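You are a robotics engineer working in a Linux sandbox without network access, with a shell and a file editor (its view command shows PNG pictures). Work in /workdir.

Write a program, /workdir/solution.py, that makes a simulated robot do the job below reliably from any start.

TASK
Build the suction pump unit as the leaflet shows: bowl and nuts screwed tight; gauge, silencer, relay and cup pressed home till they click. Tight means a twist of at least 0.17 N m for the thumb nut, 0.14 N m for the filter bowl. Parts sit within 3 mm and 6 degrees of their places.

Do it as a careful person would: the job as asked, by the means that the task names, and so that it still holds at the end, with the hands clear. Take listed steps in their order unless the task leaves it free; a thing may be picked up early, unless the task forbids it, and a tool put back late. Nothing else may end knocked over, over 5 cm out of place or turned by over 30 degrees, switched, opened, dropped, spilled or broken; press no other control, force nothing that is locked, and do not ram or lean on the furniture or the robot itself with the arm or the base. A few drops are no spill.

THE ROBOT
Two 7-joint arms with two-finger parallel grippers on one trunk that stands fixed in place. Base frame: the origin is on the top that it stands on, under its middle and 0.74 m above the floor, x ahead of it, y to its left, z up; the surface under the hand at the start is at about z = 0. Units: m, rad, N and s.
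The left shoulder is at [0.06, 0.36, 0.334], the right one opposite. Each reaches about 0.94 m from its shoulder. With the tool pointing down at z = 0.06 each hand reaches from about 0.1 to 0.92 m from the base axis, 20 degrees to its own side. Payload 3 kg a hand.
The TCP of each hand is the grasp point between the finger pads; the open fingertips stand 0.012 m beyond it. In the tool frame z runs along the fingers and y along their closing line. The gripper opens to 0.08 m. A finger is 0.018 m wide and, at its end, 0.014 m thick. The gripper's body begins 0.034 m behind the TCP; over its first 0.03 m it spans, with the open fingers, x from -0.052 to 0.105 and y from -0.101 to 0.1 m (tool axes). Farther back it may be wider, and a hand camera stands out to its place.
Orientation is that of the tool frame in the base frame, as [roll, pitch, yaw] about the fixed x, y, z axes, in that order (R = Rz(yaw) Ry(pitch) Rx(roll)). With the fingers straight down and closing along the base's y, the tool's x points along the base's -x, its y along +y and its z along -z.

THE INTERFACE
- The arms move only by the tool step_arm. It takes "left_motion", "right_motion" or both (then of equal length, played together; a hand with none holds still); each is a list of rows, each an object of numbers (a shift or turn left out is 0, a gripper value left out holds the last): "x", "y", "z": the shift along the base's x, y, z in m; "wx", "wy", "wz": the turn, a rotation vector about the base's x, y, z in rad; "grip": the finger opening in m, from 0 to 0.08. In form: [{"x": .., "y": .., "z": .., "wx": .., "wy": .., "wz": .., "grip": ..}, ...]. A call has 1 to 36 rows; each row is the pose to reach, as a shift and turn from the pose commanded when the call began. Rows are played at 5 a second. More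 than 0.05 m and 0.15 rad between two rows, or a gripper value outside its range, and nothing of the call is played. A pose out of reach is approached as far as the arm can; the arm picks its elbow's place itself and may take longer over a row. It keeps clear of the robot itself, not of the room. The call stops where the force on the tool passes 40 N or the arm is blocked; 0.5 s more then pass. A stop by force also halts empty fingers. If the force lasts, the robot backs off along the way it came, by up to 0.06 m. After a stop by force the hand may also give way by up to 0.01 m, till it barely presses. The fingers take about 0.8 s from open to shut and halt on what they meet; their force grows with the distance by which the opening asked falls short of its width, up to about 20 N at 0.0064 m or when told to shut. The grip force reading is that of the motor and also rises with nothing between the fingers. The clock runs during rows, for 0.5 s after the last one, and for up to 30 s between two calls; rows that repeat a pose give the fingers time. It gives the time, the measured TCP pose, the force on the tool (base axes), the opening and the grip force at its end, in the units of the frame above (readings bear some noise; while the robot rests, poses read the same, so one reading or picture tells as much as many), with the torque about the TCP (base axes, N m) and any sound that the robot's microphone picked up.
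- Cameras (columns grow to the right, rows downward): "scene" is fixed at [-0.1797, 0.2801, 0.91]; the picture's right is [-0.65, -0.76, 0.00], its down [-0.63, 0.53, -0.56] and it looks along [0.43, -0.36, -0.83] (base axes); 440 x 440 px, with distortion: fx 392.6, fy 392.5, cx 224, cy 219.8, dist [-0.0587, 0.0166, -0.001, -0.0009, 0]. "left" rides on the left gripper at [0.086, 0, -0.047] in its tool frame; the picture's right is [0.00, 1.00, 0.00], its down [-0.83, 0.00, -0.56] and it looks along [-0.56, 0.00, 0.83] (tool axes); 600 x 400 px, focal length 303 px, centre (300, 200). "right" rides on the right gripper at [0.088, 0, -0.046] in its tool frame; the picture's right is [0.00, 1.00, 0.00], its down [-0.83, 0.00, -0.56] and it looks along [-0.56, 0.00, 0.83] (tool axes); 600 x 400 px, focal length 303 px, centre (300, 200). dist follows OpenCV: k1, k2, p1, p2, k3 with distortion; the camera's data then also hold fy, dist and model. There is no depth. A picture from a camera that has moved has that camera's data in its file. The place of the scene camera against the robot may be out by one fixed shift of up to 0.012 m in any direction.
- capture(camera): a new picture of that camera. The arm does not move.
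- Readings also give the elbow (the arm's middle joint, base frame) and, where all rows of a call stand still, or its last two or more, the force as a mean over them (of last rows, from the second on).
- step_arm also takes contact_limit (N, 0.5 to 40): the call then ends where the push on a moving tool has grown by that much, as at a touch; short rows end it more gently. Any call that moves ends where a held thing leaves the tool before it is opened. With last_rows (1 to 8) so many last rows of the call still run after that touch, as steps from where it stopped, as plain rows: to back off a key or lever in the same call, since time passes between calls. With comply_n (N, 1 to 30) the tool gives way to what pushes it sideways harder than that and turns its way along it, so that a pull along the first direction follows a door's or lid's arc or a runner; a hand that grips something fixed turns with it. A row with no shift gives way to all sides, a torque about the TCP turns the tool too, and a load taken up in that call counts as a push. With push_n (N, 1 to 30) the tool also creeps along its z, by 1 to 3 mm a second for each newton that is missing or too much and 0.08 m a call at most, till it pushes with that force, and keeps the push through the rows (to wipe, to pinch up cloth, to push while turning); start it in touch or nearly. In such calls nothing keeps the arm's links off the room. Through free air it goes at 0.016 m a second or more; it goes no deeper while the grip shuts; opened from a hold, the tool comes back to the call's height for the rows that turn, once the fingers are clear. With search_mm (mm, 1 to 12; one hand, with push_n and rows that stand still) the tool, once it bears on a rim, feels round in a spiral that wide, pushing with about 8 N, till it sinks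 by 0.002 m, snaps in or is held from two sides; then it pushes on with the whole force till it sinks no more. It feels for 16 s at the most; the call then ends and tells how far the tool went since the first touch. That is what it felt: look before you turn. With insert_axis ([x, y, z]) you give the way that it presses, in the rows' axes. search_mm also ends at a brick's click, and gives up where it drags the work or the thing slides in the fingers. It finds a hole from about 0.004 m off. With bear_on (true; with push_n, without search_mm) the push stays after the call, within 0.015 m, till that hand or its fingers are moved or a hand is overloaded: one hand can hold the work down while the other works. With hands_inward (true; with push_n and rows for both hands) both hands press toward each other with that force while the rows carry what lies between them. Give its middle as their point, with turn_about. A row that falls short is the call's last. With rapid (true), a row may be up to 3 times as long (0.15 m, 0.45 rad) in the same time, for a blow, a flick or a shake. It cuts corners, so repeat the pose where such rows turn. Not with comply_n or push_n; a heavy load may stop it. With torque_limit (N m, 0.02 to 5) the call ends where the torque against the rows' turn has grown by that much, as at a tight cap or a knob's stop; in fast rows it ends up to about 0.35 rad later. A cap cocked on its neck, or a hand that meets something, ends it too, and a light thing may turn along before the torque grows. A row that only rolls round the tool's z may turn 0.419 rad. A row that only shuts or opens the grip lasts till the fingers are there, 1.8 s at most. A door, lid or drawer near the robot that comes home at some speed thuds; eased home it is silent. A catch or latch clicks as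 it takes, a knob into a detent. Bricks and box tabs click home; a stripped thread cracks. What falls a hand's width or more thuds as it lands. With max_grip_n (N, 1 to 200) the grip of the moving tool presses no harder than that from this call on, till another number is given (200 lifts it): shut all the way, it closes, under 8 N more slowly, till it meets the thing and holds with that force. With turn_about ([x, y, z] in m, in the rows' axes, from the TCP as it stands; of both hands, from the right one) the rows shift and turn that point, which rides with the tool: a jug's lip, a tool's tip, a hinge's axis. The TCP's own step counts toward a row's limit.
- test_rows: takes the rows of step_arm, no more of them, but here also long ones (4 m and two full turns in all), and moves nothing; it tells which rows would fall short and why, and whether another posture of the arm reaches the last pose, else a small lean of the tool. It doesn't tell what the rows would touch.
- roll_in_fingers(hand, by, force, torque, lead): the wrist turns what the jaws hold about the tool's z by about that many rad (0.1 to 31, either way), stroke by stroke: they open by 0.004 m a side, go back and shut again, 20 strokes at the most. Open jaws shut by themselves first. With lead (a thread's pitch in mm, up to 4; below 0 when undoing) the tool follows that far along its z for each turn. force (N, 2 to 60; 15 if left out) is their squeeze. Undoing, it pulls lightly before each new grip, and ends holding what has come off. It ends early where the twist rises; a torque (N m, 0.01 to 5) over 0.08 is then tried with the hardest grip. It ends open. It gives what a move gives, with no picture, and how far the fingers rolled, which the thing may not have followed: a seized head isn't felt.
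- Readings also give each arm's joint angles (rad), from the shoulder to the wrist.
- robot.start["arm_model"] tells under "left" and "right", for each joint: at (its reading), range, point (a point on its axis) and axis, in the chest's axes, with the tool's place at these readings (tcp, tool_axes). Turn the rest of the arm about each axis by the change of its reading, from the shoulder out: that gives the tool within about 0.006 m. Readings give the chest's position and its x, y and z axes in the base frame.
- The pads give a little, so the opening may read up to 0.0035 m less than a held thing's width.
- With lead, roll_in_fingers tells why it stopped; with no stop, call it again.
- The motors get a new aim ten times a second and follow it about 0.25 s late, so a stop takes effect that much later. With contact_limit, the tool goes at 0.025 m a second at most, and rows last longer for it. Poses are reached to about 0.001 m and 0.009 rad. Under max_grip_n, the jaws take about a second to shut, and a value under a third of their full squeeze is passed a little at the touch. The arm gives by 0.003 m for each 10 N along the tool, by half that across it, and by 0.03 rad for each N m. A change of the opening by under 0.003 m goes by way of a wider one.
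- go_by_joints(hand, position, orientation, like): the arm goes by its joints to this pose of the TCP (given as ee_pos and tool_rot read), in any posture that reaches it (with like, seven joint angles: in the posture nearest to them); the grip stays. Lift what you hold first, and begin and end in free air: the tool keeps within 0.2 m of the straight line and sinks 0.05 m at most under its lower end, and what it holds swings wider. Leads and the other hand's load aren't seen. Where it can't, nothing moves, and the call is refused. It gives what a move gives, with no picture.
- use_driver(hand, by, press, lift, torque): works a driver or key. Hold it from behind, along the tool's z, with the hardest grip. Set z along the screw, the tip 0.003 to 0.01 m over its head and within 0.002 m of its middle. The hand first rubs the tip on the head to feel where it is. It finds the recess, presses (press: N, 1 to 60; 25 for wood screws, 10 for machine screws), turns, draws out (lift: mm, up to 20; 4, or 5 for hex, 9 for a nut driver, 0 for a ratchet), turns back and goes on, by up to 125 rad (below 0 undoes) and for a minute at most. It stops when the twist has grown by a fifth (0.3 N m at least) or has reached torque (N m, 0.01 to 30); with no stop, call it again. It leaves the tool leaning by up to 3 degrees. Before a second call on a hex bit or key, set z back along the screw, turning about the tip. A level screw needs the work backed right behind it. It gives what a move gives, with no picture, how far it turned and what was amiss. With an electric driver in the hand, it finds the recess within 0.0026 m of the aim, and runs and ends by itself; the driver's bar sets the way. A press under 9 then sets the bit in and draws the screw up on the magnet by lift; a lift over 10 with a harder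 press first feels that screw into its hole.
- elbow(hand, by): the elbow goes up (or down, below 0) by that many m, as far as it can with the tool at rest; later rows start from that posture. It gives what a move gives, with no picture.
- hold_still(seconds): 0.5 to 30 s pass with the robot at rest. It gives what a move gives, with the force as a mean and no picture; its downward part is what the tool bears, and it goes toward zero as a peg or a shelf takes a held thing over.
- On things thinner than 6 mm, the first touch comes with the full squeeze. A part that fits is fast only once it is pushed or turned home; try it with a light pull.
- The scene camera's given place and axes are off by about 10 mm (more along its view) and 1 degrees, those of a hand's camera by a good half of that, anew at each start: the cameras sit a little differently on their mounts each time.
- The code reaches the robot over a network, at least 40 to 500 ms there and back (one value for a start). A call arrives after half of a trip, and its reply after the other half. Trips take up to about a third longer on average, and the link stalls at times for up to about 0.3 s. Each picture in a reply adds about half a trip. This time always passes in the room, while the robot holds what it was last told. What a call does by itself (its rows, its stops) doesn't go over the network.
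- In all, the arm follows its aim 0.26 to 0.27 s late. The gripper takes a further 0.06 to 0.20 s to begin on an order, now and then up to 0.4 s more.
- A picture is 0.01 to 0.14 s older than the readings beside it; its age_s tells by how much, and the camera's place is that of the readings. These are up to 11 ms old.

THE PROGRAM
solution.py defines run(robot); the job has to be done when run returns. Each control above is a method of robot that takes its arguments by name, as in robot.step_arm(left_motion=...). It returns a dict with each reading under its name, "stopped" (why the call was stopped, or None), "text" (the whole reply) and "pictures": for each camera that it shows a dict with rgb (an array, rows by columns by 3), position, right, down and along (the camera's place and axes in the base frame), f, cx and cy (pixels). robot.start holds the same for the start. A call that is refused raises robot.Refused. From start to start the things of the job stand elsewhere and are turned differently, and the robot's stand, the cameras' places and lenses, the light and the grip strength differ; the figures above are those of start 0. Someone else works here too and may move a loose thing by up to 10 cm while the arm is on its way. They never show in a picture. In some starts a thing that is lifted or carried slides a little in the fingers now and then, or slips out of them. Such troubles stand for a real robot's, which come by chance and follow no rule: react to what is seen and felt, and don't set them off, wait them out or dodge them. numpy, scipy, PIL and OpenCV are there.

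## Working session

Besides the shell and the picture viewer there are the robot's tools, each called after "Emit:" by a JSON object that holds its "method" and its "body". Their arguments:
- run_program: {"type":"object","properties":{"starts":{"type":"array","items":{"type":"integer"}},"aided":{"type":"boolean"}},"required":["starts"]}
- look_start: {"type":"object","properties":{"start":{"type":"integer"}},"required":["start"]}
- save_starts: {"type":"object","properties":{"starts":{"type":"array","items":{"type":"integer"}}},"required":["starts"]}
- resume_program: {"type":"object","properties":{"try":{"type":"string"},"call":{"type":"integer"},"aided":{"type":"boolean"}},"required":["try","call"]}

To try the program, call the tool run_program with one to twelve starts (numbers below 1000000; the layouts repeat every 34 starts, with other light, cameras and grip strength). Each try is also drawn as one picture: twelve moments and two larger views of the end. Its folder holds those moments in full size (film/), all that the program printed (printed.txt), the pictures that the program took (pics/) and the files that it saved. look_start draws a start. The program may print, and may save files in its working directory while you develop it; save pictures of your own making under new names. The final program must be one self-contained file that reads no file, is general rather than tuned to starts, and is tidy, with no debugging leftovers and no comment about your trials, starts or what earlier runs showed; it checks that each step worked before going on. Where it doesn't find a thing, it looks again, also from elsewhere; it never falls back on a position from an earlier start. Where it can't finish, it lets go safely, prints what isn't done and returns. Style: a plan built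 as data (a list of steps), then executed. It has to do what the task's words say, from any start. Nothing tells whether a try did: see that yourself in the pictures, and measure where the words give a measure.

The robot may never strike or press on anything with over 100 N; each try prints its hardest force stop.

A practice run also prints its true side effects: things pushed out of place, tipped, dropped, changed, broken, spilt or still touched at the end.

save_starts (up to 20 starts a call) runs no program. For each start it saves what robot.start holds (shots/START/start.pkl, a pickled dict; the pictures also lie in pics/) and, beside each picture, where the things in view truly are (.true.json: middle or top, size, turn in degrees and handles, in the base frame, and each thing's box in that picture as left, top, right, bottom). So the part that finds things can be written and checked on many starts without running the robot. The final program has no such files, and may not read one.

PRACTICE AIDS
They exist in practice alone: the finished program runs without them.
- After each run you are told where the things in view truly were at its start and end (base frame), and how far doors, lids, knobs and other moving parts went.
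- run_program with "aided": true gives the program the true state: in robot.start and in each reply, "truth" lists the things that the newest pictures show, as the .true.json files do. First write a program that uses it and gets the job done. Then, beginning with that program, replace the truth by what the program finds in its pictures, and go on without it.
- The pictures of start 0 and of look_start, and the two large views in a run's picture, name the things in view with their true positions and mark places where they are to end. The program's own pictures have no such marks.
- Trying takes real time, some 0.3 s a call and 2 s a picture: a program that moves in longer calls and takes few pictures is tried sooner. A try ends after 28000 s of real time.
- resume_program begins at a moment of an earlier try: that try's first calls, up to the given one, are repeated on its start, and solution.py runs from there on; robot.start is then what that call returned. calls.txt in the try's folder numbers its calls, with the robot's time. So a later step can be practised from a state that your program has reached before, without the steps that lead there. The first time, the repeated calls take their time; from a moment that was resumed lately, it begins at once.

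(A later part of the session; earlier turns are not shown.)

```bash
cd /workdir; cat src/f_bench.py
```

```text
# ---------------------------------------------------------------- what is known about the bench

HEADINGS = np.arange(12) * np.pi / 6
SURE = 0.25


def fence(*solids):
    return Thing('fence', Shape(*solids, spacing=1))


# Routes keep above LOW_ZONE. Until the room has been measured, they also keep out of the zones where it might be.
LOW_ZONE = fence(slab(-200, 800, -1400, 700, 0, 50))
UNKNOWN_ZONES = fence(
    slab(-200, 800, -1400, 700, 0, 110), slab(700, 900, -1400, 900, 0, 1500),
    Solid(slab(450, 900, -1400, 400, 0, 0).lower, slab(650, 900, -1400, 400, 0, 320).upper, 'grey'))


def overlap(a, b):
    return min(a.distance(b.centre), b.distance(a.centre)) < 0.003


def behind_balls(eye, points, balls, radii):
    """Whether any of some balls lies between an eye and each point."""
    rays = points - eye
    along = np.clip(rays @ (balls - eye).T / (rays * rays).sum(1)[:, None], 0, 1)
    return (norm(eye + along[..., None] * rays[:, None] - balls) < radii).any(1)


class Bench:
    """The room and the work as the cameras have shown them, and the ways to move and look among them."""

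    def __init__(self, body, kit):
        self.body, self.kit, self.held = body, Counter(kit), None
        self.cameras = {hand: Camera(hand) for hand in HANDS}
        self.shunned = {hand: [] for hand in HANDS}
        self.wall, self.furniture, self.screens = -0.52, [UNKNOWN_ZONES], [FEET, POLE]
        self.chassis, self.boards, self.fitted = None, [], []
        self.leads, self.last_seen = {}, {}

    # ---- the model

    def unfitted(self):
        """How many parts of each kind must be lying about."""
        return self.kit - Counter(part.name for part in self.fitted + [self.held] if part)

    def loose(self):
        """The likeliest reading of the leads: no two parts in one place, and no more of a kind than there are."""
        kept, left = [], self.unfitted()
        for lead in sorted(self.leads, key=self.leads.get, reverse=True):
            if left[lead.name] and not any(overlap(lead, other) for other in kept):
                kept.append(lead)
                left[lead.name] -= 1
        return kept

    def assembly(self, without=None):
        """The chassis and the parts fitted to it, whose poses are kept in its frame."""
        parts = [t.at(self.chassis.pose @ t.pose) for t in self.fitted if t is not without]
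        return [self.chassis] + parts if self.chassis else []

    def things(self, without=None):
        return self.assembly(without) + [t for t in self.boards + self.loose() if t is not without]

    def space(self, hand, things, other_q=None, transit=False):
        walls = [fence(slab(-1000, 1000, -2000, self.wall / MM, 0, 1500))] + self.furniture + [LOW_ZONE] * transit
        other_q = RESTS[OTHER[hand]][0] if other_q is None else other_q
        return Space(hand, self.body.limits[hand], walls, things, other_q, self.shunned[hand])

    def forget(self, thing):
        self.leads = {lead: score for lead, score in self.leads.items() if not overlap(lead, thing)}

    # ---- moving

    def travel(self, hand, postures, load=None):
        """Takes an arm through free air to the first of some postures that it can get to, and tells which."""
        body, opening = self.body, self.body.opening(hand)
        space = self.space(hand, self.things(), body.joints(OTHER[hand]), transit=True)

        def slide_to(q):
            if np.abs(q - body.joints(hand)).max() > 0.01:
                body.glide(hand, forward(hand, q)[7], contact_limit=8)

        slide_to(space.roomier(body.joints(hand), opening, load))
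        for k, q in enumerate(postures[:5]):
            goal = space.roomier(q, opening, load)
            way = space.route(body.joints(hand), goal, opening, load)
            for stop in way or ():
                if not body.swing_to(hand, stop):
                    self.shunned[hand].append(stop)
                    break
            else:
                if way:
                    if goal is not q:
                        slide_to(q)
                    return k
        raise Trouble(f'the {hand} arm found no way')

    def park(self, hand):
        if np.abs(self.body.joints(hand) - RESTS[hand])[:, :6].max(1).min() > 0.1:
            self.travel(hand, RESTS[hand])

    # ---- looking

    def snap(self, hand):
        picture = self.body.call('capture', camera=hand)['pictures'][hand]
        return View(picture, self.cameras[hand], self.body.opening(hand))

    def look(self, target, distance, tilt, hands=None, headings=HEADINGS, unlike=(), cover=None):
        """A picture of a point from about that far off and that far from plumb, or None if no camera gets there.

        It is taken from another side than the views in unlike, and shows as many of the points in cover as it can.
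        """
        target = np.asarray(target, float)
        reach, heading, pitch, lean = lattice(distance * np.array([1, 1.25, 1.55]), headings,
                                              tilt + np.array([0, -0.25, 0.25, 0.5]), (0, 0.4, -0.4)).T
        rots = turn(2, heading) @ turn(0, lean) @ turn(1, np.arccos(MOUNT[2, 2]) - pitch) @ DOWN
        tools = frame(rots, target - reach[:, None] * (rots @ MOUNT[:3, 2]) - rots @ MOUNT[:3, 3])
        eyes = tools @ MOUNT
        costs = 2 * np.abs(angle_between(-eyes[:, :3, 2], UP) - tilt) + 8 * (reach - distance)
        for view in unlike:
            costs += 3 * np.maximum(0, 0.9 - angle_between(eyes[:, :3, 2], view.pose[:3, 2]))
            costs += np.maximum(0, 1.2 - angle_between(eyes[:, :3, 0], view.pose[:3, 0]))
        if cover is not None:
            local = apply(inv(eyes), cover[norm(cover - target) < 0.35])
            costs -= 3 * (np.abs(local[..., :2]) < local[..., 2:] * [0.8, 0.5]).all(-1).mean(1)
        near = [t for t in self.things() if t.distance(target) > 0.008]
        for thing, offset in product(self.screens + near, ((0.012, 0, 0), (-0.012, 0, 0), (0, 0.012, 0), (0, -0.012, 0))):
            costs += thing.hides(eyes[:, :3, 3], np.tile(target + offset, (len(eyes), 1)))
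        for hand in hands or sorted(HANDS, key=lambda h: norm(BASES[h] - target) + 0.1 * (h == 'left')):
            space = self.space(hand, self.things(), transit=True)
            usable = np.flatnonzero(space.hand_gap(tools, 0.08) > 0.02)
            usable = usable[np.argsort(costs[usable])[:150]]
            which, q = space.solutions(tools[usable], 0.2)
            prices = costs[usable][which] + 0.3 * np.abs(q - self.body.joints(hand)).max(1)
            postures = [q for _, k, q in space.choices(which, q, prices, 0.02)
                        if not self.behind_arm(hand, q, eyes[usable[k], :3, 3], target[None])[0]]
            try:
                if postures:
                    self.park(OTHER[hand])
                    self.travel(hand, postures)
                    return self.snap(hand)
            except Trouble:
                continue
        return None

    @staticmethod
    def behind_arm(hand, q, eye, points):
        upper = BALL_LINKS <= 4
        return behind_balls(eye, points, link_balls(forward(hand, q))[upper], BALL_RADII[upper])

    def look_round(self, target, sights, hands=None):
        """Pictures of a point from different sides, one for each distance and tilt as far as they can be had."""
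        views = []
        for distance, tilt in sights:
            views += filter(None, [self.look(target, distance, tilt, hands, unlike=views)])
        return views

    def sweep(self, distance, tilt, least, near=None):
        """Pictures that cover the table, those near a point first, till no patch of so many unseen spots is left."""
        unseen = lattice(np.arange(-0.02, 0.6, 0.025), np.arange(self.wall + 0.02, 0.36, 0.025), [0.02])
        unseen = unseen[np.min([t.distance(unseen) for t in self.screens], 0) > 0.012]
        while len(unseen):
            crowd = (norm(unseen[:, None] - unseen) < 0.6 * distance).sum(1)
            if crowd.max() < least:
                return
            target = unseen[(crowd / (1 if near is None else 0.03 + norm(unseen - near))).argmax()]
            view, done = self.look(target, distance, tilt, cover=unseen), norm(unseen - target) < 0.06
            if view:
                seen = view.shows(unseen, self.screens, 30) & (norm(unseen - view.eye) < 1.4 * distance)
                for hand in HANDS:
                    seen &= ~self.behind_arm(hand, self.body.joints(hand), view.eye, unseen)
                done |= seen
                yield view
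            unseen = unseen[~done]

    # ---- getting to know the bench

    def survey(self):
        """Finds the room, the chassis, the boards and the parts, and calibrates the cameras on the chassis."""
        self.park('left')
        walls = [self.look((0.3, -0.6, 0), 0.45, 0.75, ['right'], [-QUARTER])]
        if walls[0] is None:
            raise Trouble('the side wall could not be looked at')
        self.wall = (wall_foot(walls) or self.wall - 0.025) + 0.025
        fronts = self.front_views(0.42)
        overviews = list(self.sweep(0.34, 0, 12))
        self.find_chassis(overviews)
        self.wall = wall_foot(walls + overviews) or self.wall
        self.find_furniture(fronts)
        self.find_boards(overviews)
        for view in overviews:
            self.notice(view, KINDS)

    def find_furniture(self, views):
        leaflet, panel = Thing('leaflet', LEAFLET), Thing('panel', PANEL)
        for distance in (0.5, 0.36, None):
            options = [[locate(leaflet, views, (0.54, y, -1.8), (0.72, y + 0.08, -1.35)) for y in self.wall + ticks(0.2, 0.1) + 0.4],
                       [locate(panel, views, (0.35, self.wall + 0.6, 0), (0.6, self.wall + 1.0, 0), 0.02)]]
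            leaflet, panel = (max((fit(t, views, (5, 4, 3, 2), FLAT) for t in kind), key=lambda t: agreement(t, views))
                              for kind in options)
            if min(agreement(leaflet, views), agreement(panel, views)) > 0.3:
                break
            if not distance:
                raise Trouble('the leaflet and the switch panel were not made out')
            views = self.front_views(distance) or views
        stand = Thing('stand', LEAFLET_STAND, leaflet.pose)
        back = max(0.7, apply(stand.pose, stand.shape.corners)[:, 0].max())
        self.furniture = [stand, panel, fence(slab(back / MM, 1200, -1400, 900, 0, 1500))]
        self.screens = self.screens + [stand, panel]

    def front_views(self, distance):
        return [view for y, hand in ((self.wall + 0.42, 'right'), (self.wall + 0.85, 'left'))
                if (view := self.look((0.5, y, 0), distance, 0.55, [hand, OTHER[hand]], [0, 0.4, -0.4]))]

    def find_chassis(self, views):
        rough = locate(Thing('chassis', CHASSIS), views, (0.1, self.wall + 0.1, -np.pi), (0.5, 0.25, np.pi))
        self.chassis = rough
        sights = ((0.24, 0.58), (0.24, 0.3), (0.16, 0.58), (0.18, 0.75))
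        close = [view for hand in HANDS for view in self.look_round(rough.centre - 0.02 * UP, sights, [hand])]
        if not close:
            raise Trouble('the chassis could not be looked at')
        options = [rough.at(rough.pose @ spin(angle)) for angle in (0, np.pi)]
        self.chassis = calibrate(options, close, views)
        if agreement(self.chassis, close) < 0.35:
            raise Trouble('the chassis was not made out')

    def find_boards(self, views):
        for _ in range(2):
            taken = [self.chassis] + self.boards
            rough = locate(Thing('board', SMALL_BOARD), views, (0.1, self.wall + 0.05, 0), (0.5, 0.3, np.pi),
                           allowed=lambda spots: np.min([t.distance(spots) for t in taken], 0) > 0.05)
            options = [either_way(relocate(Thing('board', shape, rough.pose @ spin(angle)), views, 0.045, 0.15), views)
                       for shape, angle in product((SMALL_BOARD, LARGE_BOARD), (0, QUARTER))]
            self.boards.append(max(options, key=lambda board: agreement(board, views)))

    # ---- finding the parts

    def notice(self, view, names, on_chassis=False):
        """Notes the parts of some kinds that a picture seems to show."""
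        solid = self.screens + ([] if on_chassis else [self.chassis])

        def allowed(spots):
            inside = (spots[:, 0] > -0.1) & (spots[:, 0] < 0.7) & (spots[:, 1] > self.wall) & (spots[:, 1] < 0.5)
            seen = view.shows(spots, self.screens)
            return inside & seen & (np.min([t.distance(spots * [1, 1, 0.2]) for t in solid], 0) > 0)

        for name in names:
            for score, thing in sightings(view, name, allowed):
                rivals = [lead for lead in self.leads if lead.name == name and overlap(lead, thing)]
                if score > max([0.2] + [self.leads[lead] for lead in rivals]) and not self.in_assembly(thing):
                    self.leads = {lead: s for lead, s in self.leads.items() if lead not in rivals} | {thing: score}

    def in_assembly(self, thing):
        """Whether a supposed part is really a piece of the chassis or one of the parts fitted to it."""
        return any(t.distance(thing.centre) < (0.015 if t.name == thing.name else 0) for t in self.assembly())

    def missing(self):
        return list(self.unfitted() - Counter(lead.name for lead in self.loose()))

    def examine(self, lead):
        """Looks closely at a lead from two sides, and corrects or drops it and the leads round it."""
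        views = self.look_round(lead.centre, [(0.16, 0.58)] * 2)
        self.last_seen[lead.name] = lead.centre
        if len(views) < 2:
            del self.leads[lead]
            return []
        self.boards = [either_way(b, views, self.things(b)) if b.distance(lead.centre) < 0.06 else b for b in self.boards]
        studied = []
        for old in [t for t in self.leads if norm(t.centre - lead.centre) < 0.13]:
            occluders = self.screens + [t for t in self.things() if t.name in KINDS and not overlap(t, old)] + [self.chassis]
            if old is lead or all(view.shows(old.centre[None], occluders, 35)[0] for view in views):
                del self.leads[old]
                score, thing = study(old.name, views, old.centre, occluders)
                if score > SURE:
                    self.leads[thing] = score + 0.15
                    studied += [thing] * (old is lead)
        for view in views:
            self.notice(view, set(self.missing() + [lead.name] * (not studied)))
        return studied

    def follow_leads(self, name):
        for _ in range(6):
            leads = [t for t in self.loose() if t.name == name] or [t for t in self.leads if t.name == name]
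            if not leads:
                return None
            for thing in self.examine(max(leads, key=self.leads.get)):
                if thing in self.loose():
                    return thing
                self.leads.pop(thing, None)
        return None

    def find(self, name):
        """A loose part of a kind, seen closely just now. If no lead is borne out, the table is searched again."""
        if thing := self.follow_leads(name):
            return thing
        for distance, tilt in ((0.28, 0.1), (0.24, 0.55)):
            for view in self.sweep(distance, tilt, 1, self.last_seen.get(name)):
                self.notice(view, set(self.missing() + [name]), on_chassis=True)
                if thing := self.follow_leads(name):
                    return thing
        raise Trouble(f'no {name} was found')

    def refit_chassis(self, view, occluders=()):
        """Corrects the chassis's pose from a close picture, and tells how far that moved it."""
        old, occluders = self.chassis, [*occluders, *self.assembly()[1:]]
        new = fit(old, [view], (3, 2, 1.5), FLAT, occluders)
        if agreement(new, [view], occluders) < 0.45:
            sought = [fit(relocate(old, [view], *span), [view], (5, 3, 2, 1.5), FLAT, occluders)
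                      for span in ((0.015, 0.1), (0.1, 0.4))]
            new = max([new] + sought, key=lambda option: agreement(option, [view], occluders))
        if agreement(new, [view], occluders) < 0.25:
            raise Trouble('the chassis is not where it was')
        self.chassis = new
        return norm(new.cloud() - old.cloud()).max()
```

```bash
cd /workdir; cat src/g_planner.py src/i_plan.py
```

```text
# ---------------------------------------------------------------- choosing grasps

CRUISE = 0.105
STANDOFF = 0.12
HANDOVER_COST = 3.0
MEETING_PLACES = np.array([(0.37, 0.0, 0.22), (0.42, 0.0, 0.29), (0.46, 0.03, 0.37)])
STROKE = 2.7


@dataclass(eq=False)
class Grasp:
    """How the tool holds a part: its pose in the part's frame, and the width between the pads."""
    shape: Shape
    pose: np.ndarray
    width: float
    cost: float = 0.0

    @property
    def slant(self):
        return angle_between(self.pose[:3, 2], -UP)

    @property
    def load(self):
        return apply(inv(self.pose), self.shape.corners)

    @cached_property
    def span(self):
        """The opening with which the fingers pass freely along the tool's axis."""
        points = apply(inv(self.pose), self.shape.cloud)
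        passed = (np.abs(points[:, 0]) < 0.0105) & (points[:, 2] < 0.013)
        return 2 * np.abs(points[passed, 1]).max(initial=self.width / 2) + 0.009


@dataclass
class Approach:
    """Ways for a hand to come straight down to a grasp: tool poses, and for each the posture high above it."""
    cost: float
    hand: str
    grasp: Grasp
    opening: float
    rise: float
    tools: list
    hovers: list


@dataclass
class Meeting:
    """A way to pass a part: the giver's posture, the taker's postures before it closes in, and the taker's grasp."""
    cost: float
    giving: np.ndarray
    taking: list
    grasp: Grasp


@cache
def grasps(kind):
    """The grasps that a kind of part allows, from above, aslant, from the side and from below."""
    found = []
    for (rank, (height, width, *phase)), slant, depth in product(enumerate(kind.holds), range(-165, 181, 15), (1, 4, 7)):
        pose = spin(np.radians(sum(phase))) @ frame(turn(1, np.radians(slant)) @ DOWN, height * MM * UP)
        grasp = Grasp(kind.shape, pose @ shift(0, 0, -depth * MM), width * MM, 0.2 * rank + 0.03 * depth)
        points, boxes = apply(inv(grasp.pose), kind.shape.cloud), hand_boxes(grasp.width + 0.002)
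        if box_distance(boxes, points).min() > 0 and box_distance(boxes[:len(PALM_BOXES)], points).min() > 0.007:
            found.append(grasp)
    return found


def spins(kind, count=24):
    """The turns about its axis that leave a part looking the same."""
    count = kind.sides or count
    return spin(np.arange(count) * 2 * np.pi / count)


def pinch(gaps, least, ample=0.008):
    """The cost of going through narrow gaps."""
    return np.where(gaps > least, 1.5 * np.maximum(0, 1 - gaps / ample) ** 2, np.inf)


def rise_from(bottom):
    return max(0.05, CRUISE - bottom)


def descent(space, grasp, tools, opening, rise, costs=0.0, turning=0.0):
    """The best approach to any of some tool poses, leaving the wrist free to turn on so far; None if there is none."""
    costs = costs + np.zeros(len(tools))
    wrists = apply(tools, [[0, 0, -0.207]])[:, 0] - BASES[space.hand] - 0.334 * UP
    gaps = np.where(np.isfinite(costs) & (norm(wrists) < 0.83), 1.0, -1.0)
    for height in (0, 0.012, 0.03, 0.06, rise):
        live = np.flatnonzero(gaps > 0.0008)
        if len(live):
            gaps[live] = np.minimum(gaps[live], space.hand_gap(shift(0, 0, height) @ tools[live], opening, reach=0.008))
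    live = np.flatnonzero(gaps > 0.0008)
    if not len(live):
        return None
    which, q = space.solutions(tools[live])
    which = live[which]
    costs = (costs + pinch(gaps, 0.0008))[which] + 2 * (q[:, 6] + turning > space.limits[1, 6] - 0.04)
    ways = []
    for cost, k, posture in space.choices(which, q, costs)[:8]:
        line = follow(space.hand, posture, shift(np.outer([0.33, 0.67, 1], rise * UP)) @ tools[k])
        if space.joint_room(line).min() > 0.04 and space.arm_gap(line).min() > 0.012:
            ways.append((max(cost, space.strain(line[-1]) + cost - space.strain(posture)), tools[k], line[-1]))
        if len(ways) == 4:
            break
    if not ways:
        return None
    costs, tools, hovers = zip(*sorted(ways, key=first))
    return Approach(costs[0], space.hand, grasp, opening, rise, tools, hovers)


@cache
def fine_hand_model(opening):
    fingers, rest = hand_boxes(opening, fingers_only=True), np.reshape(PALM_BOXES + WRIST_BOXES, (-1, 3, 2)) * MM
    return np.vstack([fingers, rest]), np.vstack([box_points(fingers, 0.003), box_points(rest, 0.01)])


def hands_gap(poses, opening, other_opening):
    """The least room between a hand and the other one at some poses in its tool frame."""
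    (boxes, points), (other_boxes, other_points) = (fine_hand_model(round(o, 3)) for o in (opening, other_opening))
    return min(box_distance(boxes, apply(poses, other_points)).min(),
               box_distance(other_boxes, apply(inv(poses), points)).min())


@cache
def mates(kind, held, wanted):
    """The spins of a grasp by which a second hand can take a held part, the best first, each with its cost."""
    found, backs = [], shift(np.outer([0.008, 0.016, 0.028, 0.045, 0.07], UP))
    for pose in spins(kind, 4) @ wanted.pose:
        relative = inv(held.pose) @ pose
        if relative[2, 2] < 0.4 and (gap := hands_gap(relative[None], held.width, wanted.span)) > 0.002:
            gap = min(gap, hands_gap(relative @ inv(backs), held.width, wanted.span),
                      hands_gap(backs @ relative, held.span, wanted.width))
            if gap > 0.002:
                found.append((2 * pinch(gap, 0.002) + 0.3 * abs(relative[1, 1]), Grasp(kind.shape, pose, wanted.width)))
    return sorted(found, key=first)


class Planner:
    """Finds the best chain of grasps that takes a part to its seat: in one hand, or passed once or twice."""

    def __init__(self, bench, part, seat):
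        self.bench, self.part, self.seat, self.kind = bench, part, seat, KINDS[part.name]
        self.others = bench.things(without=part)
        for name in ('space', 'picking', 'seating', 'meeting'):
            setattr(self, name, cache(getattr(self, name)))

    def space(self, hand, with_part=None):
        """A hand's surroundings, with the part where it lies, in its seat, or left out."""
        part = {'lying': [self.part], 'seated': [self.part.at(self.seat)], None: []}[with_part]
        return self.bench.space(hand, self.others + part)

    def pick_poses(self, grasp):
        """The tool poses of a grasp on the loose part that do not lean too far, and the cost of each lean."""
        poses = [self.part.pose]
        if self.kind.flips and abs(self.part.axis[2]) < 0.5:
            poses.append(flipped(self.part).pose)
        if not self.kind.sides:
            poses = [pose @ spin(np.arctan2(pose[2, 1], pose[2, 0])) for pose in poses]
        tools = np.vstack([pose @ spins(self.kind) @ grasp.pose for pose in poses])
        lean, skew = angle_between(tools[:, :3, 2], -UP), np.abs(tools[:, 2, 1])
        fair = (lean < 0.9) & (skew < 0.55)
        return tools[fair], (lean[fair] / 0.6) ** 2 + 2 * skew[fair] ** 2

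    def picking(self, hand, grasp):
        tools, costs = self.pick_poses(grasp)
        ways = []
        for opening, extra in ((grasp.span + 0.008, 0), (grasp.span - 0.001, 0.1)):
            way = descent(self.space(hand, 'lying'), grasp, tools, min(opening, 0.08), rise_from(self.part.bottom), costs + extra)
            ways += [way] * (way is not None)
            if way and way.cost < costs.min() + 0.9:
                break
        return min(ways, key=lambda way: way.cost, default=None)

    def seating(self, hand, grasp):
        tools = self.seat @ spins(self.kind) @ grasp.pose
        shut = self.space(hand).hand_gap(tools, grasp.width, reach=0.002)
        costs = np.where(shut > 0.0008, (grasp.slant / 0.52) ** 2, np.inf)
        return descent(self.space(hand, 'seated'), grasp, tools, grasp.span - 0.002, rise_from(self.seat[2, 3]), costs)

    def meeting(self, giver, held, wanted):
        taker, side = OTHER[giver], 1 if giver == 'right' else -1
        for price, grasp in mates(self.kind, held, wanted)[:2]:
            relative = inv(held.pose) @ grasp.pose
            across = unit(UP - relative[:3, 2])
            ahead = unit(np.cross(across, np.cross(UP + relative[:3, 2] + [1e-3, 0, 0], across)))
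            level = np.diag([-side, side, -1]) @ np.array([np.cross(across, ahead), across, ahead])
            place, yaw, roll, pitch = lattice(range(len(MEETING_PLACES)), (0, 0.45, -0.45), (0, 0.4, -0.4), HEADINGS).T
            givers = frame(turn(2, yaw) @ turn(0, roll) @ turn(1, pitch) @ level, MEETING_PLACES[place.astype(int)])
            fair = np.flatnonzero(np.maximum(givers[:, 2, 2], (givers @ relative)[:, 2, 2]) < 0.2)
            costs = 0.2 * place[fair]
            for hand, tools in ((giver, givers[fair]), (taker, givers[fair] @ relative @ shift(0, 0, -STANDOFF))):
                which, q = self.space(hand).solutions(tools, 0.35)
                least = np.full(len(fair), np.inf)
                np.minimum.at(least, which, self.space(hand).strain(q))
                costs += least
            for k in np.argsort(costs)[:12]:
                if postures := self.meeting_postures(giver, held, givers[fair[k]], givers[fair[k]] @ relative):
                    return Meeting(price + costs[k] / 2, *postures, grasp)
        return None

    def meeting_postures(self, giver, held, giving, taking):
        """Postures from which the giver can draw back and the taker can close in, or None."""
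        postures = [None]
        for hand, start, way in ((giver, giving, -STANDOFF), (OTHER[giver], taking @ shift(0, 0, -STANDOFF), STANDOFF)):
            space = self.bench.space(hand, self.others, postures[0], transit=True)
            alone = self.bench.space(hand, self.others, transit=True)
            line = start @ shift(np.outer([0, 0.33, 0.67, 1], way * UP))
            if space.hand_gap(line[:1], 0.06)[0] < 0.015 or alone.hand_gap(line, 0.06, held.load).min() < 0.015:
                return None
            lines = [follow(hand, q, line) for _, _, q in space.choices(*space.solutions(line[:1]), 0, 0.025)[:4]]
            postures = [q[0] for q in lines if alone.joint_room(q).min() > 0.05 and alone.arm_gap(q).min() > 0.015]
            if not postures:
                return None
            if hand == giver:
                offered = postures[0]
        return offered, postures

    def chains(self, held):
        """Each hand that may begin, with the grasps that follow one another and the least that they cost."""
        every = grasps(self.kind)
        upright = [g for g in every if g.slant < 0.3]
        sideways = [g for g in every if round(np.degrees(g.slant)) in (90, 135, 180)]
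        tails = [()] + [(g,) for g in upright] + [(a, b) for a in sideways for b in upright if b.slant < 0.1]
        prices = [sum(g.cost + HANDOVER_COST for g in tail) + sum((g.slant / 0.52) ** 2 for g in tail[-1:]) for tail in tails]
        if held:
            starts = [(0, held.hand, held.grasp)]
        else:
            starts = [(g.cost + costs.min(), hand, g) for g in every if len(costs := self.pick_poses(g)[1]) for hand in HANDS]
        return sorted(((cost + (price if tail else (slant / 0.52) ** 2), hand, (grasp, *tail))
                       for cost, hand, grasp in starts for slant in [grasp.slant]
                       for price, tail in zip(prices, tails) if tail or slant < 0.85), key=first)

    def best(self, held=None):
        """The moves of the cheapest chain: a pick unless the part is held, the meetings, and the seating."""
        best, least = None, np.inf
        for bound, hand, chain in self.chains(held):
            if bound + 1.0 >= least:
                break
            hands = [hand, OTHER[hand], hand][:len(chain)]
            passes = list(zip(hands, chain, chain[1:]))
            if not (last := self.seating(hands[-1], chain[-1])) or not (held or self.picking(hand, chain[0])):
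                continue
            moves = [] if held else [self.picking(hand, chain[0])]
            cost = sum(m.cost for m in moves + [last]) + sum(g.cost for g in chain) + HANDOVER_COST * len(passes)
            if cost + 0.5 >= least or not all(mates(self.kind, a, b) for _, a, b in passes):
                continue
            if cost + sum(mates(self.kind, a, b)[0][0] + 0.8 for _, a, b in passes) < least:
                meetings = [self.meeting(*one) for one in passes]
                if all(meetings) and (cost := cost + sum(m.cost for m in meetings)) < least:
                    best, least = moves + meetings + [last], cost
        if best is None:
            raise Trouble(f'there is no way to bring the {self.part.name} to its place')
        return best

    def from_above(self, opening, turning=0.0, grasp=None):
        """The best approach from straight above to the seated part, with room to turn it by so much if asked."""
        ways = []
        upright = [grasp] if grasp else [g for g in grasps(self.kind) if g.slant < 0.1 and g.cost < 0.25]
        for hand, grasp in product(HANDS, upright):
            space, tools = self.space(hand, None), self.seat @ spin(np.arange(24) * np.pi / 12) @ grasp.pose
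            gaps = space.hand_gap(tools, opening - 0.007 * (turning > 0), reach=0.008)
            swept = np.min([np.roll(gaps, k) for k in range(int(np.ceil(turning / (np.pi / 12))) + 1)], 0)
            costs = grasp.cost + 2 * pinch(swept, 0.0003) + 0.5 * (gaps.min() < 0.001)
            ways.append(descent(space, grasp, tools, opening, rise_from(self.seat[2, 3]), costs, turning))
        if not any(ways):
            raise Trouble(f'no hand can get at the {self.part.name} from above')
        return min(filter(None, ways), key=lambda way: way.cost)


# ---------------------------------------------------------------- the job

PLAN = [
    Step('rubber pad', NEST, entry=27, rest=8.5, home=8.5),
    Step('vacuum pump', NEST, entry=27, rest=20.5, home=20.5),
    Step('clamp plate', NEST, entry=77, rest=42.3, home=42.3),
    Step('thumb nut', STUD_A, entry=63.3, rest=53.4, home=47.3, finish='screw', pitch=1, torque=0.25),
    Step('thumb nut', STUD_B, entry=63.3, rest=53.4, home=47.3, finish='screw', pitch=1, torque=0.25),
    Step('valve coil', VALVE, entry=81.5, rest=36.6, home=36.6),
    Step('filter element', FILTER, entry=48, rest=32.5, home=32.5),
    Step('thumb nut', VALVE, entry=81.5, rest=72.5, home=66.6, finish='screw', pitch=1, torque=0.25),
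    Step('filter bowl', FILTER, entry=62.5, rest=31.3, home=25.4, finish='screw', pitch=2, torque=0.22),
    Step('bronze silencer', VENT, entry=31.6, rest=19, home=15.5, finish='press'),
    Step('vacuum gauge', PORT, entry=33.3, rest=20.5, home=17, finish='press'),
    Step('suction cup', BARB, entry=42, rest=36, home=33.2, finish='press'),
    Step('relay', SOCKET, entry=24.2, rest=17, home=14, finish='press')]


def run(robot):
    fitter, left = Fitter(robot, [step.part for step in PLAN]), list(PLAN)
    try:
        fitter.bench.survey()
        while left:
            fitter.carry_out(left[0])
            left.pop(0)
    except Trouble as trouble:
        print(f'Stopped: {trouble}. Not done: ' + ', '.join(step.part for step in left))
    for tidy in (fitter.set_down, partial(fitter.bench.park, 'left'), partial(fitter.bench.park, 'right')):
        try:
            tidy()
        except Trouble as trouble:
            print(f'While clearing the hands: {trouble}.')
    if not left:
        print('The pump unit is built.')
```

```bash
cd /workdir; cat src/h_skills.py
```

```text
# ---------------------------------------------------------------- handling the parts

ATTEMPTS = 8
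HOPS = [np.zeros(3)] * 2 + [radius * np.array([np.cos(a), np.sin(a), 0]) for radius, count in ((0.0009, 4), (0.0017, 6))
                            for a in np.arange(count) * 2 * np.pi / count + 1000 * radius]
GRIP_SPREAD = np.array([0.001, 0.0002, 0.001, 0.015, 0.03, 0.02])


@dataclass
class Step:
    """A part that goes to a site of the chassis, and how it is made fast there.

    The heights are those of its underside, in millimetres: where it enters, where it comes to rest, and at home.
    """
    part: str
    site: tuple
    entry: float
    rest: float
    home: float
    finish: str = 'leave'
    pitch: float = 0.0
    torque: float = 0.0

    def seat(self, height):
        return shift(np.array([*self.site, height]) * MM)


@dataclass
class Hold:
    """A part in a hand."""
    hand: str
    name: str
    grasp: Grasp


class Fitter:
    """Carries out the steps, checks each, and tries again where one did not work."""

    def __init__(self, robot, parts):
        self.body = Body(robot)
        self.bench = Bench(self.body, parts)
        self.placed, self.doubted, self.clicked = None, None, False

    def carry_out(self, step):
        self.placed, self.clicked = None, False
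        for attempt in range(ATTEMPTS):
            try:
                if self.placed is None:
                    self.bring(step)
                return getattr(self, step.finish)(step)
            except Trouble as trouble:
                self.recover(trouble)
                if attempt == ATTEMPTS - 1:
                    raise

    def bring(self, step):
        """Gets a part from wherever it is on to its site, planning afresh after every move."""
        bench = self.bench
        for _ in range(8):
            part = self.held_part() if bench.held else bench.find(step.part)
            try:
                move = Planner(bench, part, bench.chassis.pose @ step.seat(step.rest)).best(bench.held)[0]
            except Trouble:
                self.set_down()
                raise
            if not bench.held:
                self.pick(part, move)
            elif isinstance(move, Meeting):
                self.hand_over(move)
            elif self.insert(step, move):
                return
        self.set_down()
        raise Trouble(f'the {step.part} keeps shifting in the fingers')

    def recover(self, trouble):
        """Takes both hands back into free air, opening one that holds nothing that it should."""
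        body, held = self.body, self.bench.held
        for hand in sorted(HANDS, key=lambda h: bool(held and held.hand == h)):
            if not (held and held.hand == hand) and body.reading[hand + '_grasp_force'] > 5:
                body.grip(hand, body.opening(hand) + 0.012)
            pose = body.pose(hand)
            if norm((pose - body.pose(OTHER[hand]))[:3, 3]) < 0.1:
                body.glide(hand, pose @ shift(0, 0, -STANDOFF), contact_limit=15)
            elif pose[2, 3] < CRUISE:
                body.glide(hand, shift(0, 0, CRUISE + 0.03 - pose[2, 3]) @ pose, contact_limit=15)

    # ---- the part in the hand

    def held_part(self):
        held = self.bench.held
        return Thing(held.name, held.grasp.shape, self.body.pose(held.hand) @ inv(held.grasp.pose))

    def close_on(self, hand, part, grasp):
        """Shuts a hand on a part and checks its width. The pads centre it; along them it stays where it was."""
        self.body.grip(hand, 0)
        if not -0.0048 < self.body.opening(hand) - grasp.width < 0.003:
            self.body.grip(hand, grasp.span + 0.004)
            raise Trouble(f'the fingers missed the {part.name}')
        miss = apply(inv(self.body.pose(hand)), (part.pose @ grasp.pose)[:3, 3])
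        return Hold(hand, part.name, Grasp(grasp.shape, grasp.pose @ shift(-miss * [1, 0, 1]), grasp.width))

    def feel(self):
        """Checks that the part is still between the pads as it was."""
        held, opening = self.bench.held, self.body.opening(self.bench.held.hand)
        if opening < 0.002:
            self.bench.last_seen[held.name] = self.held_part().centre * [1, 1, 0]
            self.bench.held = None
            self.body.grip(held.hand, 0.06)
            raise Trouble(f'the {held.name} slipped out of the fingers')
        if abs(opening - held.grasp.width + 0.001) > 0.0045:
            self.set_down()
            raise Trouble(f'the {held.name} turned in the fingers')

    def regard(self, views):
        """Measures afresh how the part sits between the pads, and tells how far it had slid."""
        held, belief = self.bench.held, self.held_part()
        tool, fingers = self.body.pose(held.hand), [view.fingers for view in views]
        ray = unit(belief.centre - views[0].eye)
        depth, angle = lattice(ticks(0.012, 0.002), ticks(0.65, 0.05)).T
        poses = shift(np.outer(depth, ray)) @ about(tool[:3, 3], rotmat(np.outer(angle, tool[:3, 1]))) @ belief.pose
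        offsets = np.outer(ticks(0.012, 0.0004), np.cross(ray, tool[:3, 1]))
        options = []
        for slack, pose in [(1, belief.pose)] + [(3, p) for p in search(KINDS[held.name], views, poses, offsets, 3)[0]]:
            prior = pose, GRIP_SPREAD * [slack, 1, slack, 1, slack, 1], tool[:3, :3]
            part = fit(belief.at(pose), views, (5, 4, 3, 2, 1.5), FREE, fingers, prior=prior)
            options.append((agreement(part, views, fingers) * (1.15 if slack == 1 else 1), part))
        part = max(options, key=first)[1]
        held.grasp = Grasp(part.shape, inv(part.pose) @ tool, held.grasp.width)
        return norm(part.cloud() - belief.cloud()).max()

    # ---- picking, passing and putting down

    def hover(self, approach):
        """Brings a hand high above one of the tool poses of an approach, and tells which pose that is."""
        held = self.bench.held
        self.bench.park(OTHER[approach.hand])
        if not held:
            self.body.grip(approach.hand, approach.opening)
        return approach.tools[self.bench.travel(approach.hand, approach.hovers, held.grasp.load if held else None)]

    def come_down(self, hand, tool):
        self.body.glide(hand, shift(0, 0, 0.025) @ tool, contact_limit=5)
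        if self.body.pose(hand)[2, 3] < tool[2, 3] + 0.028:
            self.body.glide(hand, tool, 0.003, contact_limit=4)
        if norm((self.body.pose(hand) - tool)[:3, 3]) > 0.004:
            raise Trouble('the hand met something on its way down')

    def go_up(self, hand, rise):
        self.body.glide(hand, shift(0, 0, rise) @ self.body.pose(hand), contact_limit=12)

    def pick(self, part, approach):
        bench, hand = self.bench, approach.hand
        tool, view = self.hover(approach), bench.snap(hand)
        lying = part.pose, [0.003, 0.003, 0.0005, 0.02, 0.02, 0.05], np.eye(3)
        seen = fit(part, [view], occluders=bench.things(without=part), prior=lying)
        if merit(seen, [view]) > 0.2 and norm(seen.centre - part.centre) < 0.004:
            tool = shift(seen.centre - part.centre) @ tool
        elif self.doubted is None or norm(self.doubted - part.centre) > 0.003:
            self.doubted = part.centre
            bench.leads[part] = SURE
            bench.notice(view, [part.name])
            raise Trouble(f'the {part.name} is no longer where it was')
        self.come_down(hand, tool)
        bench.held = self.close_on(hand, part.at(tool @ inv(approach.grasp.pose)), approach.grasp)
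        bench.forget(part)
        self.go_up(hand, approach.rise)
        self.feel()

    def hand_over(self, meeting):
        bench, body, held = self.bench, self.body, self.bench.held
        giver, taker, grasp = held.hand, OTHER[held.hand], meeting.grasp
        bench.park(taker)
        body.grip(taker, grasp.span)
        bench.travel(giver, [meeting.giving], held.grasp.load)
        self.feel()
        bench.travel(taker, meeting.taking)
        body.glide(taker, self.held_part().pose @ grasp.pose @ shift(0, 0, -0.06), contact_limit=6)
        self.feel()
        self.regard([bench.snap(giver), bench.snap(taker)])
        tool = self.held_part().pose @ grasp.pose
        if hands_gap((inv(held.grasp.pose) @ grasp.pose)[None], held.grasp.width, grasp.span) < 0.001:
            raise Trouble(f'the {held.name} slid too far for the other hand to take it')
        body.glide(taker, tool @ shift(0, 0, -0.028), contact_limit=5)
        body.settle(taker, tool @ shift(0, 0, -0.028), np.zeros(3), tool[:3, 2])
        body.glide(taker, body.pose(taker) @ shift(0, 0, 0.028), 0.003, contact_limit=5)
        if norm((body.pose(taker) - tool)[:3, 3]) > 0.004:
            raise Trouble('the hands met each other')
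        bench.held = self.close_on(taker, self.held_part(), grasp)
        body.grip(giver, held.grasp.span)
        body.glide(giver, body.pose(giver) @ shift(0, 0, -STANDOFF), contact_limit=10)
        bench.park(giver)
        self.feel()

    def set_down(self):
        """Lays a held part on a free spot of the bench, from where it can be picked up anew."""
        bench, body, held = self.bench, self.body, self.bench.held
        if not held:
            return
        spots = lattice(np.arange(0.18, 0.48, 0.03), np.arange(bench.wall + 0.15, 0.2, 0.03), [0.03])
        room = np.min([t.distance(spots) for t in bench.screens + bench.assembly() + bench.loose()], 0)
        spots = spots[np.argsort(-np.minimum(room, 0.1) + 0.05 * norm(spots - body.pose(held.hand)[:3, 3]))[:12]]
        rot = held.grasp.pose[:3, :3] if held.grasp.slant < 0.35 else DOWN
        reach = -(np.vstack([held.grasp.load, box_points(hand_boxes(0.05), 1)]) @ rot[2]).min()
        tools = frame(turn(2, HEADINGS)[:, None] @ rot, spots * [1, 1, 0] + (reach + 0.012) * UP).reshape(-1, 4, 4)
        approach = descent(bench.space(held.hand, bench.things()), held.grasp, tools, held.grasp.span, CRUISE)
        if approach is None:
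            raise Trouble(f'there is no room to put the {held.name} down')
        tool = self.hover(approach)
        if body.glide(held.hand, shift(0, 0, 0.015) @ tool, contact_limit=3):
            body.glide(held.hand, shift(0, 0, -0.013) @ tool, 0.0015, contact_limit=3)
        body.grip(held.hand, held.grasp.span + 0.004)
        bench.leads[self.held_part()], bench.held = 1.0, None
        self.go_up(held.hand, CRUISE)

    # ---- fitting

    def insert(self, step, approach):
        """Lowers the held part on to its site, feeling round if it lands on a rim. False if it needs a new plan."""
        bench, body, hand = self.bench, self.body, approach.hand
        seat = inv(bench.chassis.pose) @ self.hover(approach) @ inv(approach.grasp.pose)
        depth = (step.entry - step.rest) * MM
        for hop in HOPS:
            self.feel()
            view = bench.snap(hand)
            if max(self.regard([view]), bench.refit_chassis(view, [self.held_part()])) > 0.003:
                self.go_up(hand, max(0.0, CRUISE - self.held_part().bottom))
                return False
            above = shift(hop + (depth + 0.004) * UP) @ bench.chassis.pose @ seat @ bench.held.grasp.pose
            if body.glide(hand, above, contact_limit=5):
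                body.settle(hand, above, inv(bench.held.grasp.pose)[:3, 3], UP)
                if body.glide(hand, shift(0, 0, -0.008) @ body.pose(hand), 0.001, contact_limit=3):
                    body.glide(hand, shift(0, 0, 0.001 - depth) @ body.pose(hand), 0.0015, contact_limit=4)
            self.clicked = body.heard_click()
            if self.clicked or self.held_part().pose[2, 3] < step.rest * MM + min(0.004, depth / 2):
                break
            self.go_up(hand, max(0.003, above[2, 3] + 0.004 - body.pose(hand)[2, 3]))
        else:
            self.go_up(hand, CRUISE - self.held_part().bottom)
            self.set_down()
            raise Trouble(f'the {step.part} would not go on')
        if step.finish == 'press' and not self.clicked:
            body.glide(hand, shift(0, 0, (step.home - step.rest) * MM - 0.005) @ body.pose(hand), 0.001, contact_limit=14)
            self.clicked = body.heard_click()
        body.grip(hand, approach.opening)
        self.placed, bench.held = Thing(step.part, approach.grasp.shape, seat), None
        bench.fitted.append(self.placed)
        self.go_up(hand, approach.rise)
        self.measure(step, hand)
        return True

    def measure(self, step, hand):
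        """Looks at the part on its site and notes its height. If it does not sit there, it counts as loose again."""
        bench, view, placed = self.bench, self.bench.snap(hand), self.placed
        bench.refit_chassis(view)
        site, others = bench.chassis.pose @ placed.pose, bench.assembly(without=placed)
        heights = np.arange(step.home - 3, step.entry + 2) * MM - site[2, 3]
        pose = search(KINDS[step.part], [view], shift(np.outer(heights, UP)) @ site, np.zeros((1, 3)))[0][0]
        sitting = pose, [0.001, 0.001, 0.005, 0.05, 0.05, 0.05], np.eye(3)
        part = fit(placed.at(pose), [view], (3, 2, 1.5), FREE, others, prior=sitting)

        def sits(thing):
            offset = thing.pose[:3, 3] - site[:3, 3]
            return (norm(offset[:2]) < 0.0027 and angle_between(thing.axis, UP) < 0.09
                    and step.home - 3 < thing.pose[2, 3] / MM < step.rest + 2.7)

        if merit(part, [view]) < SURE or not sits(part):
            bench.fitted.remove(placed)
            bench.leads[part], self.placed = 1.0, None
            studied = bench.examine(part)
            if not studied or not sits(part := studied[0]):
                raise Trouble(f'the {step.part} does not sit on its site')
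            bench.forget(part)
            bench.fitted.append(placed)
        placed.pose[2, 3], self.placed = part.pose[2, 3], placed

    def leave(self, step):
        """A part that only lies in its place needs nothing more."""

    def press(self, step):
        """Presses a part home with the shut fingertips, unless it has clicked home already."""
        bench, body, shape = self.bench, self.body, self.placed.shape
        if not self.clicked:
            grasp = Grasp(shape, frame(DOWN, (shape.corners[:, 2].max() + 0.012) * UP), 0.0)
            approach = Planner(bench, self.placed, bench.chassis.pose @ step.seat(step.home)).from_above(0.002, 0, grasp)
            tool = self.hover(approach)
            body.glide(approach.hand, shift(0, 0, self.placed.pose[2, 3] - step.home * MM + 0.005) @ tool, contact_limit=5)
            body.glide(approach.hand, shift(0, 0, -0.012) @ tool, 0.001, contact_limit=30)
            self.clicked = body.heard_click()
            self.go_up(approach.hand, approach.rise)
            body.grip(approach.hand, 0.06)
            self.measure(step, approach.hand)
        if self.placed.pose[2, 3] / MM > step.home + (2.7 if self.clicked else 1.0):
            self.clicked = False
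            raise Trouble(f'the {step.part} has not clicked home')

    def screw(self, step):
        """Rolls a nut or the bowl down its thread until the twist shows that it is tight."""
        bench, body, width = self.bench, self.body, KINDS[step.part].holds[0][1] * MM
        planner = Planner(bench, self.placed, bench.chassis.pose @ step.seat(step.home))
        approach = planner.from_above(width + 0.012, STROKE)
        hand, tool = approach.hand, self.hover(approach)
        self.come_down(hand, shift(0, 0, self.placed.pose[2, 3] - step.home * MM) @ tool)
        for _ in range(6):
            reply = body.call('roll_in_fingers', hand=hand, by=30, force=15, torque=step.torque, lead=step.pitch)
            if reply['stopped']:
                break
        self.go_up(hand, approach.rise)
        self.measure(step, hand)
        if 'rose to the torque' not in str(reply['stopped']) or self.placed.pose[2, 3] / MM > step.home + 2:
            raise Trouble(f'the {step.part} is not tight')
```

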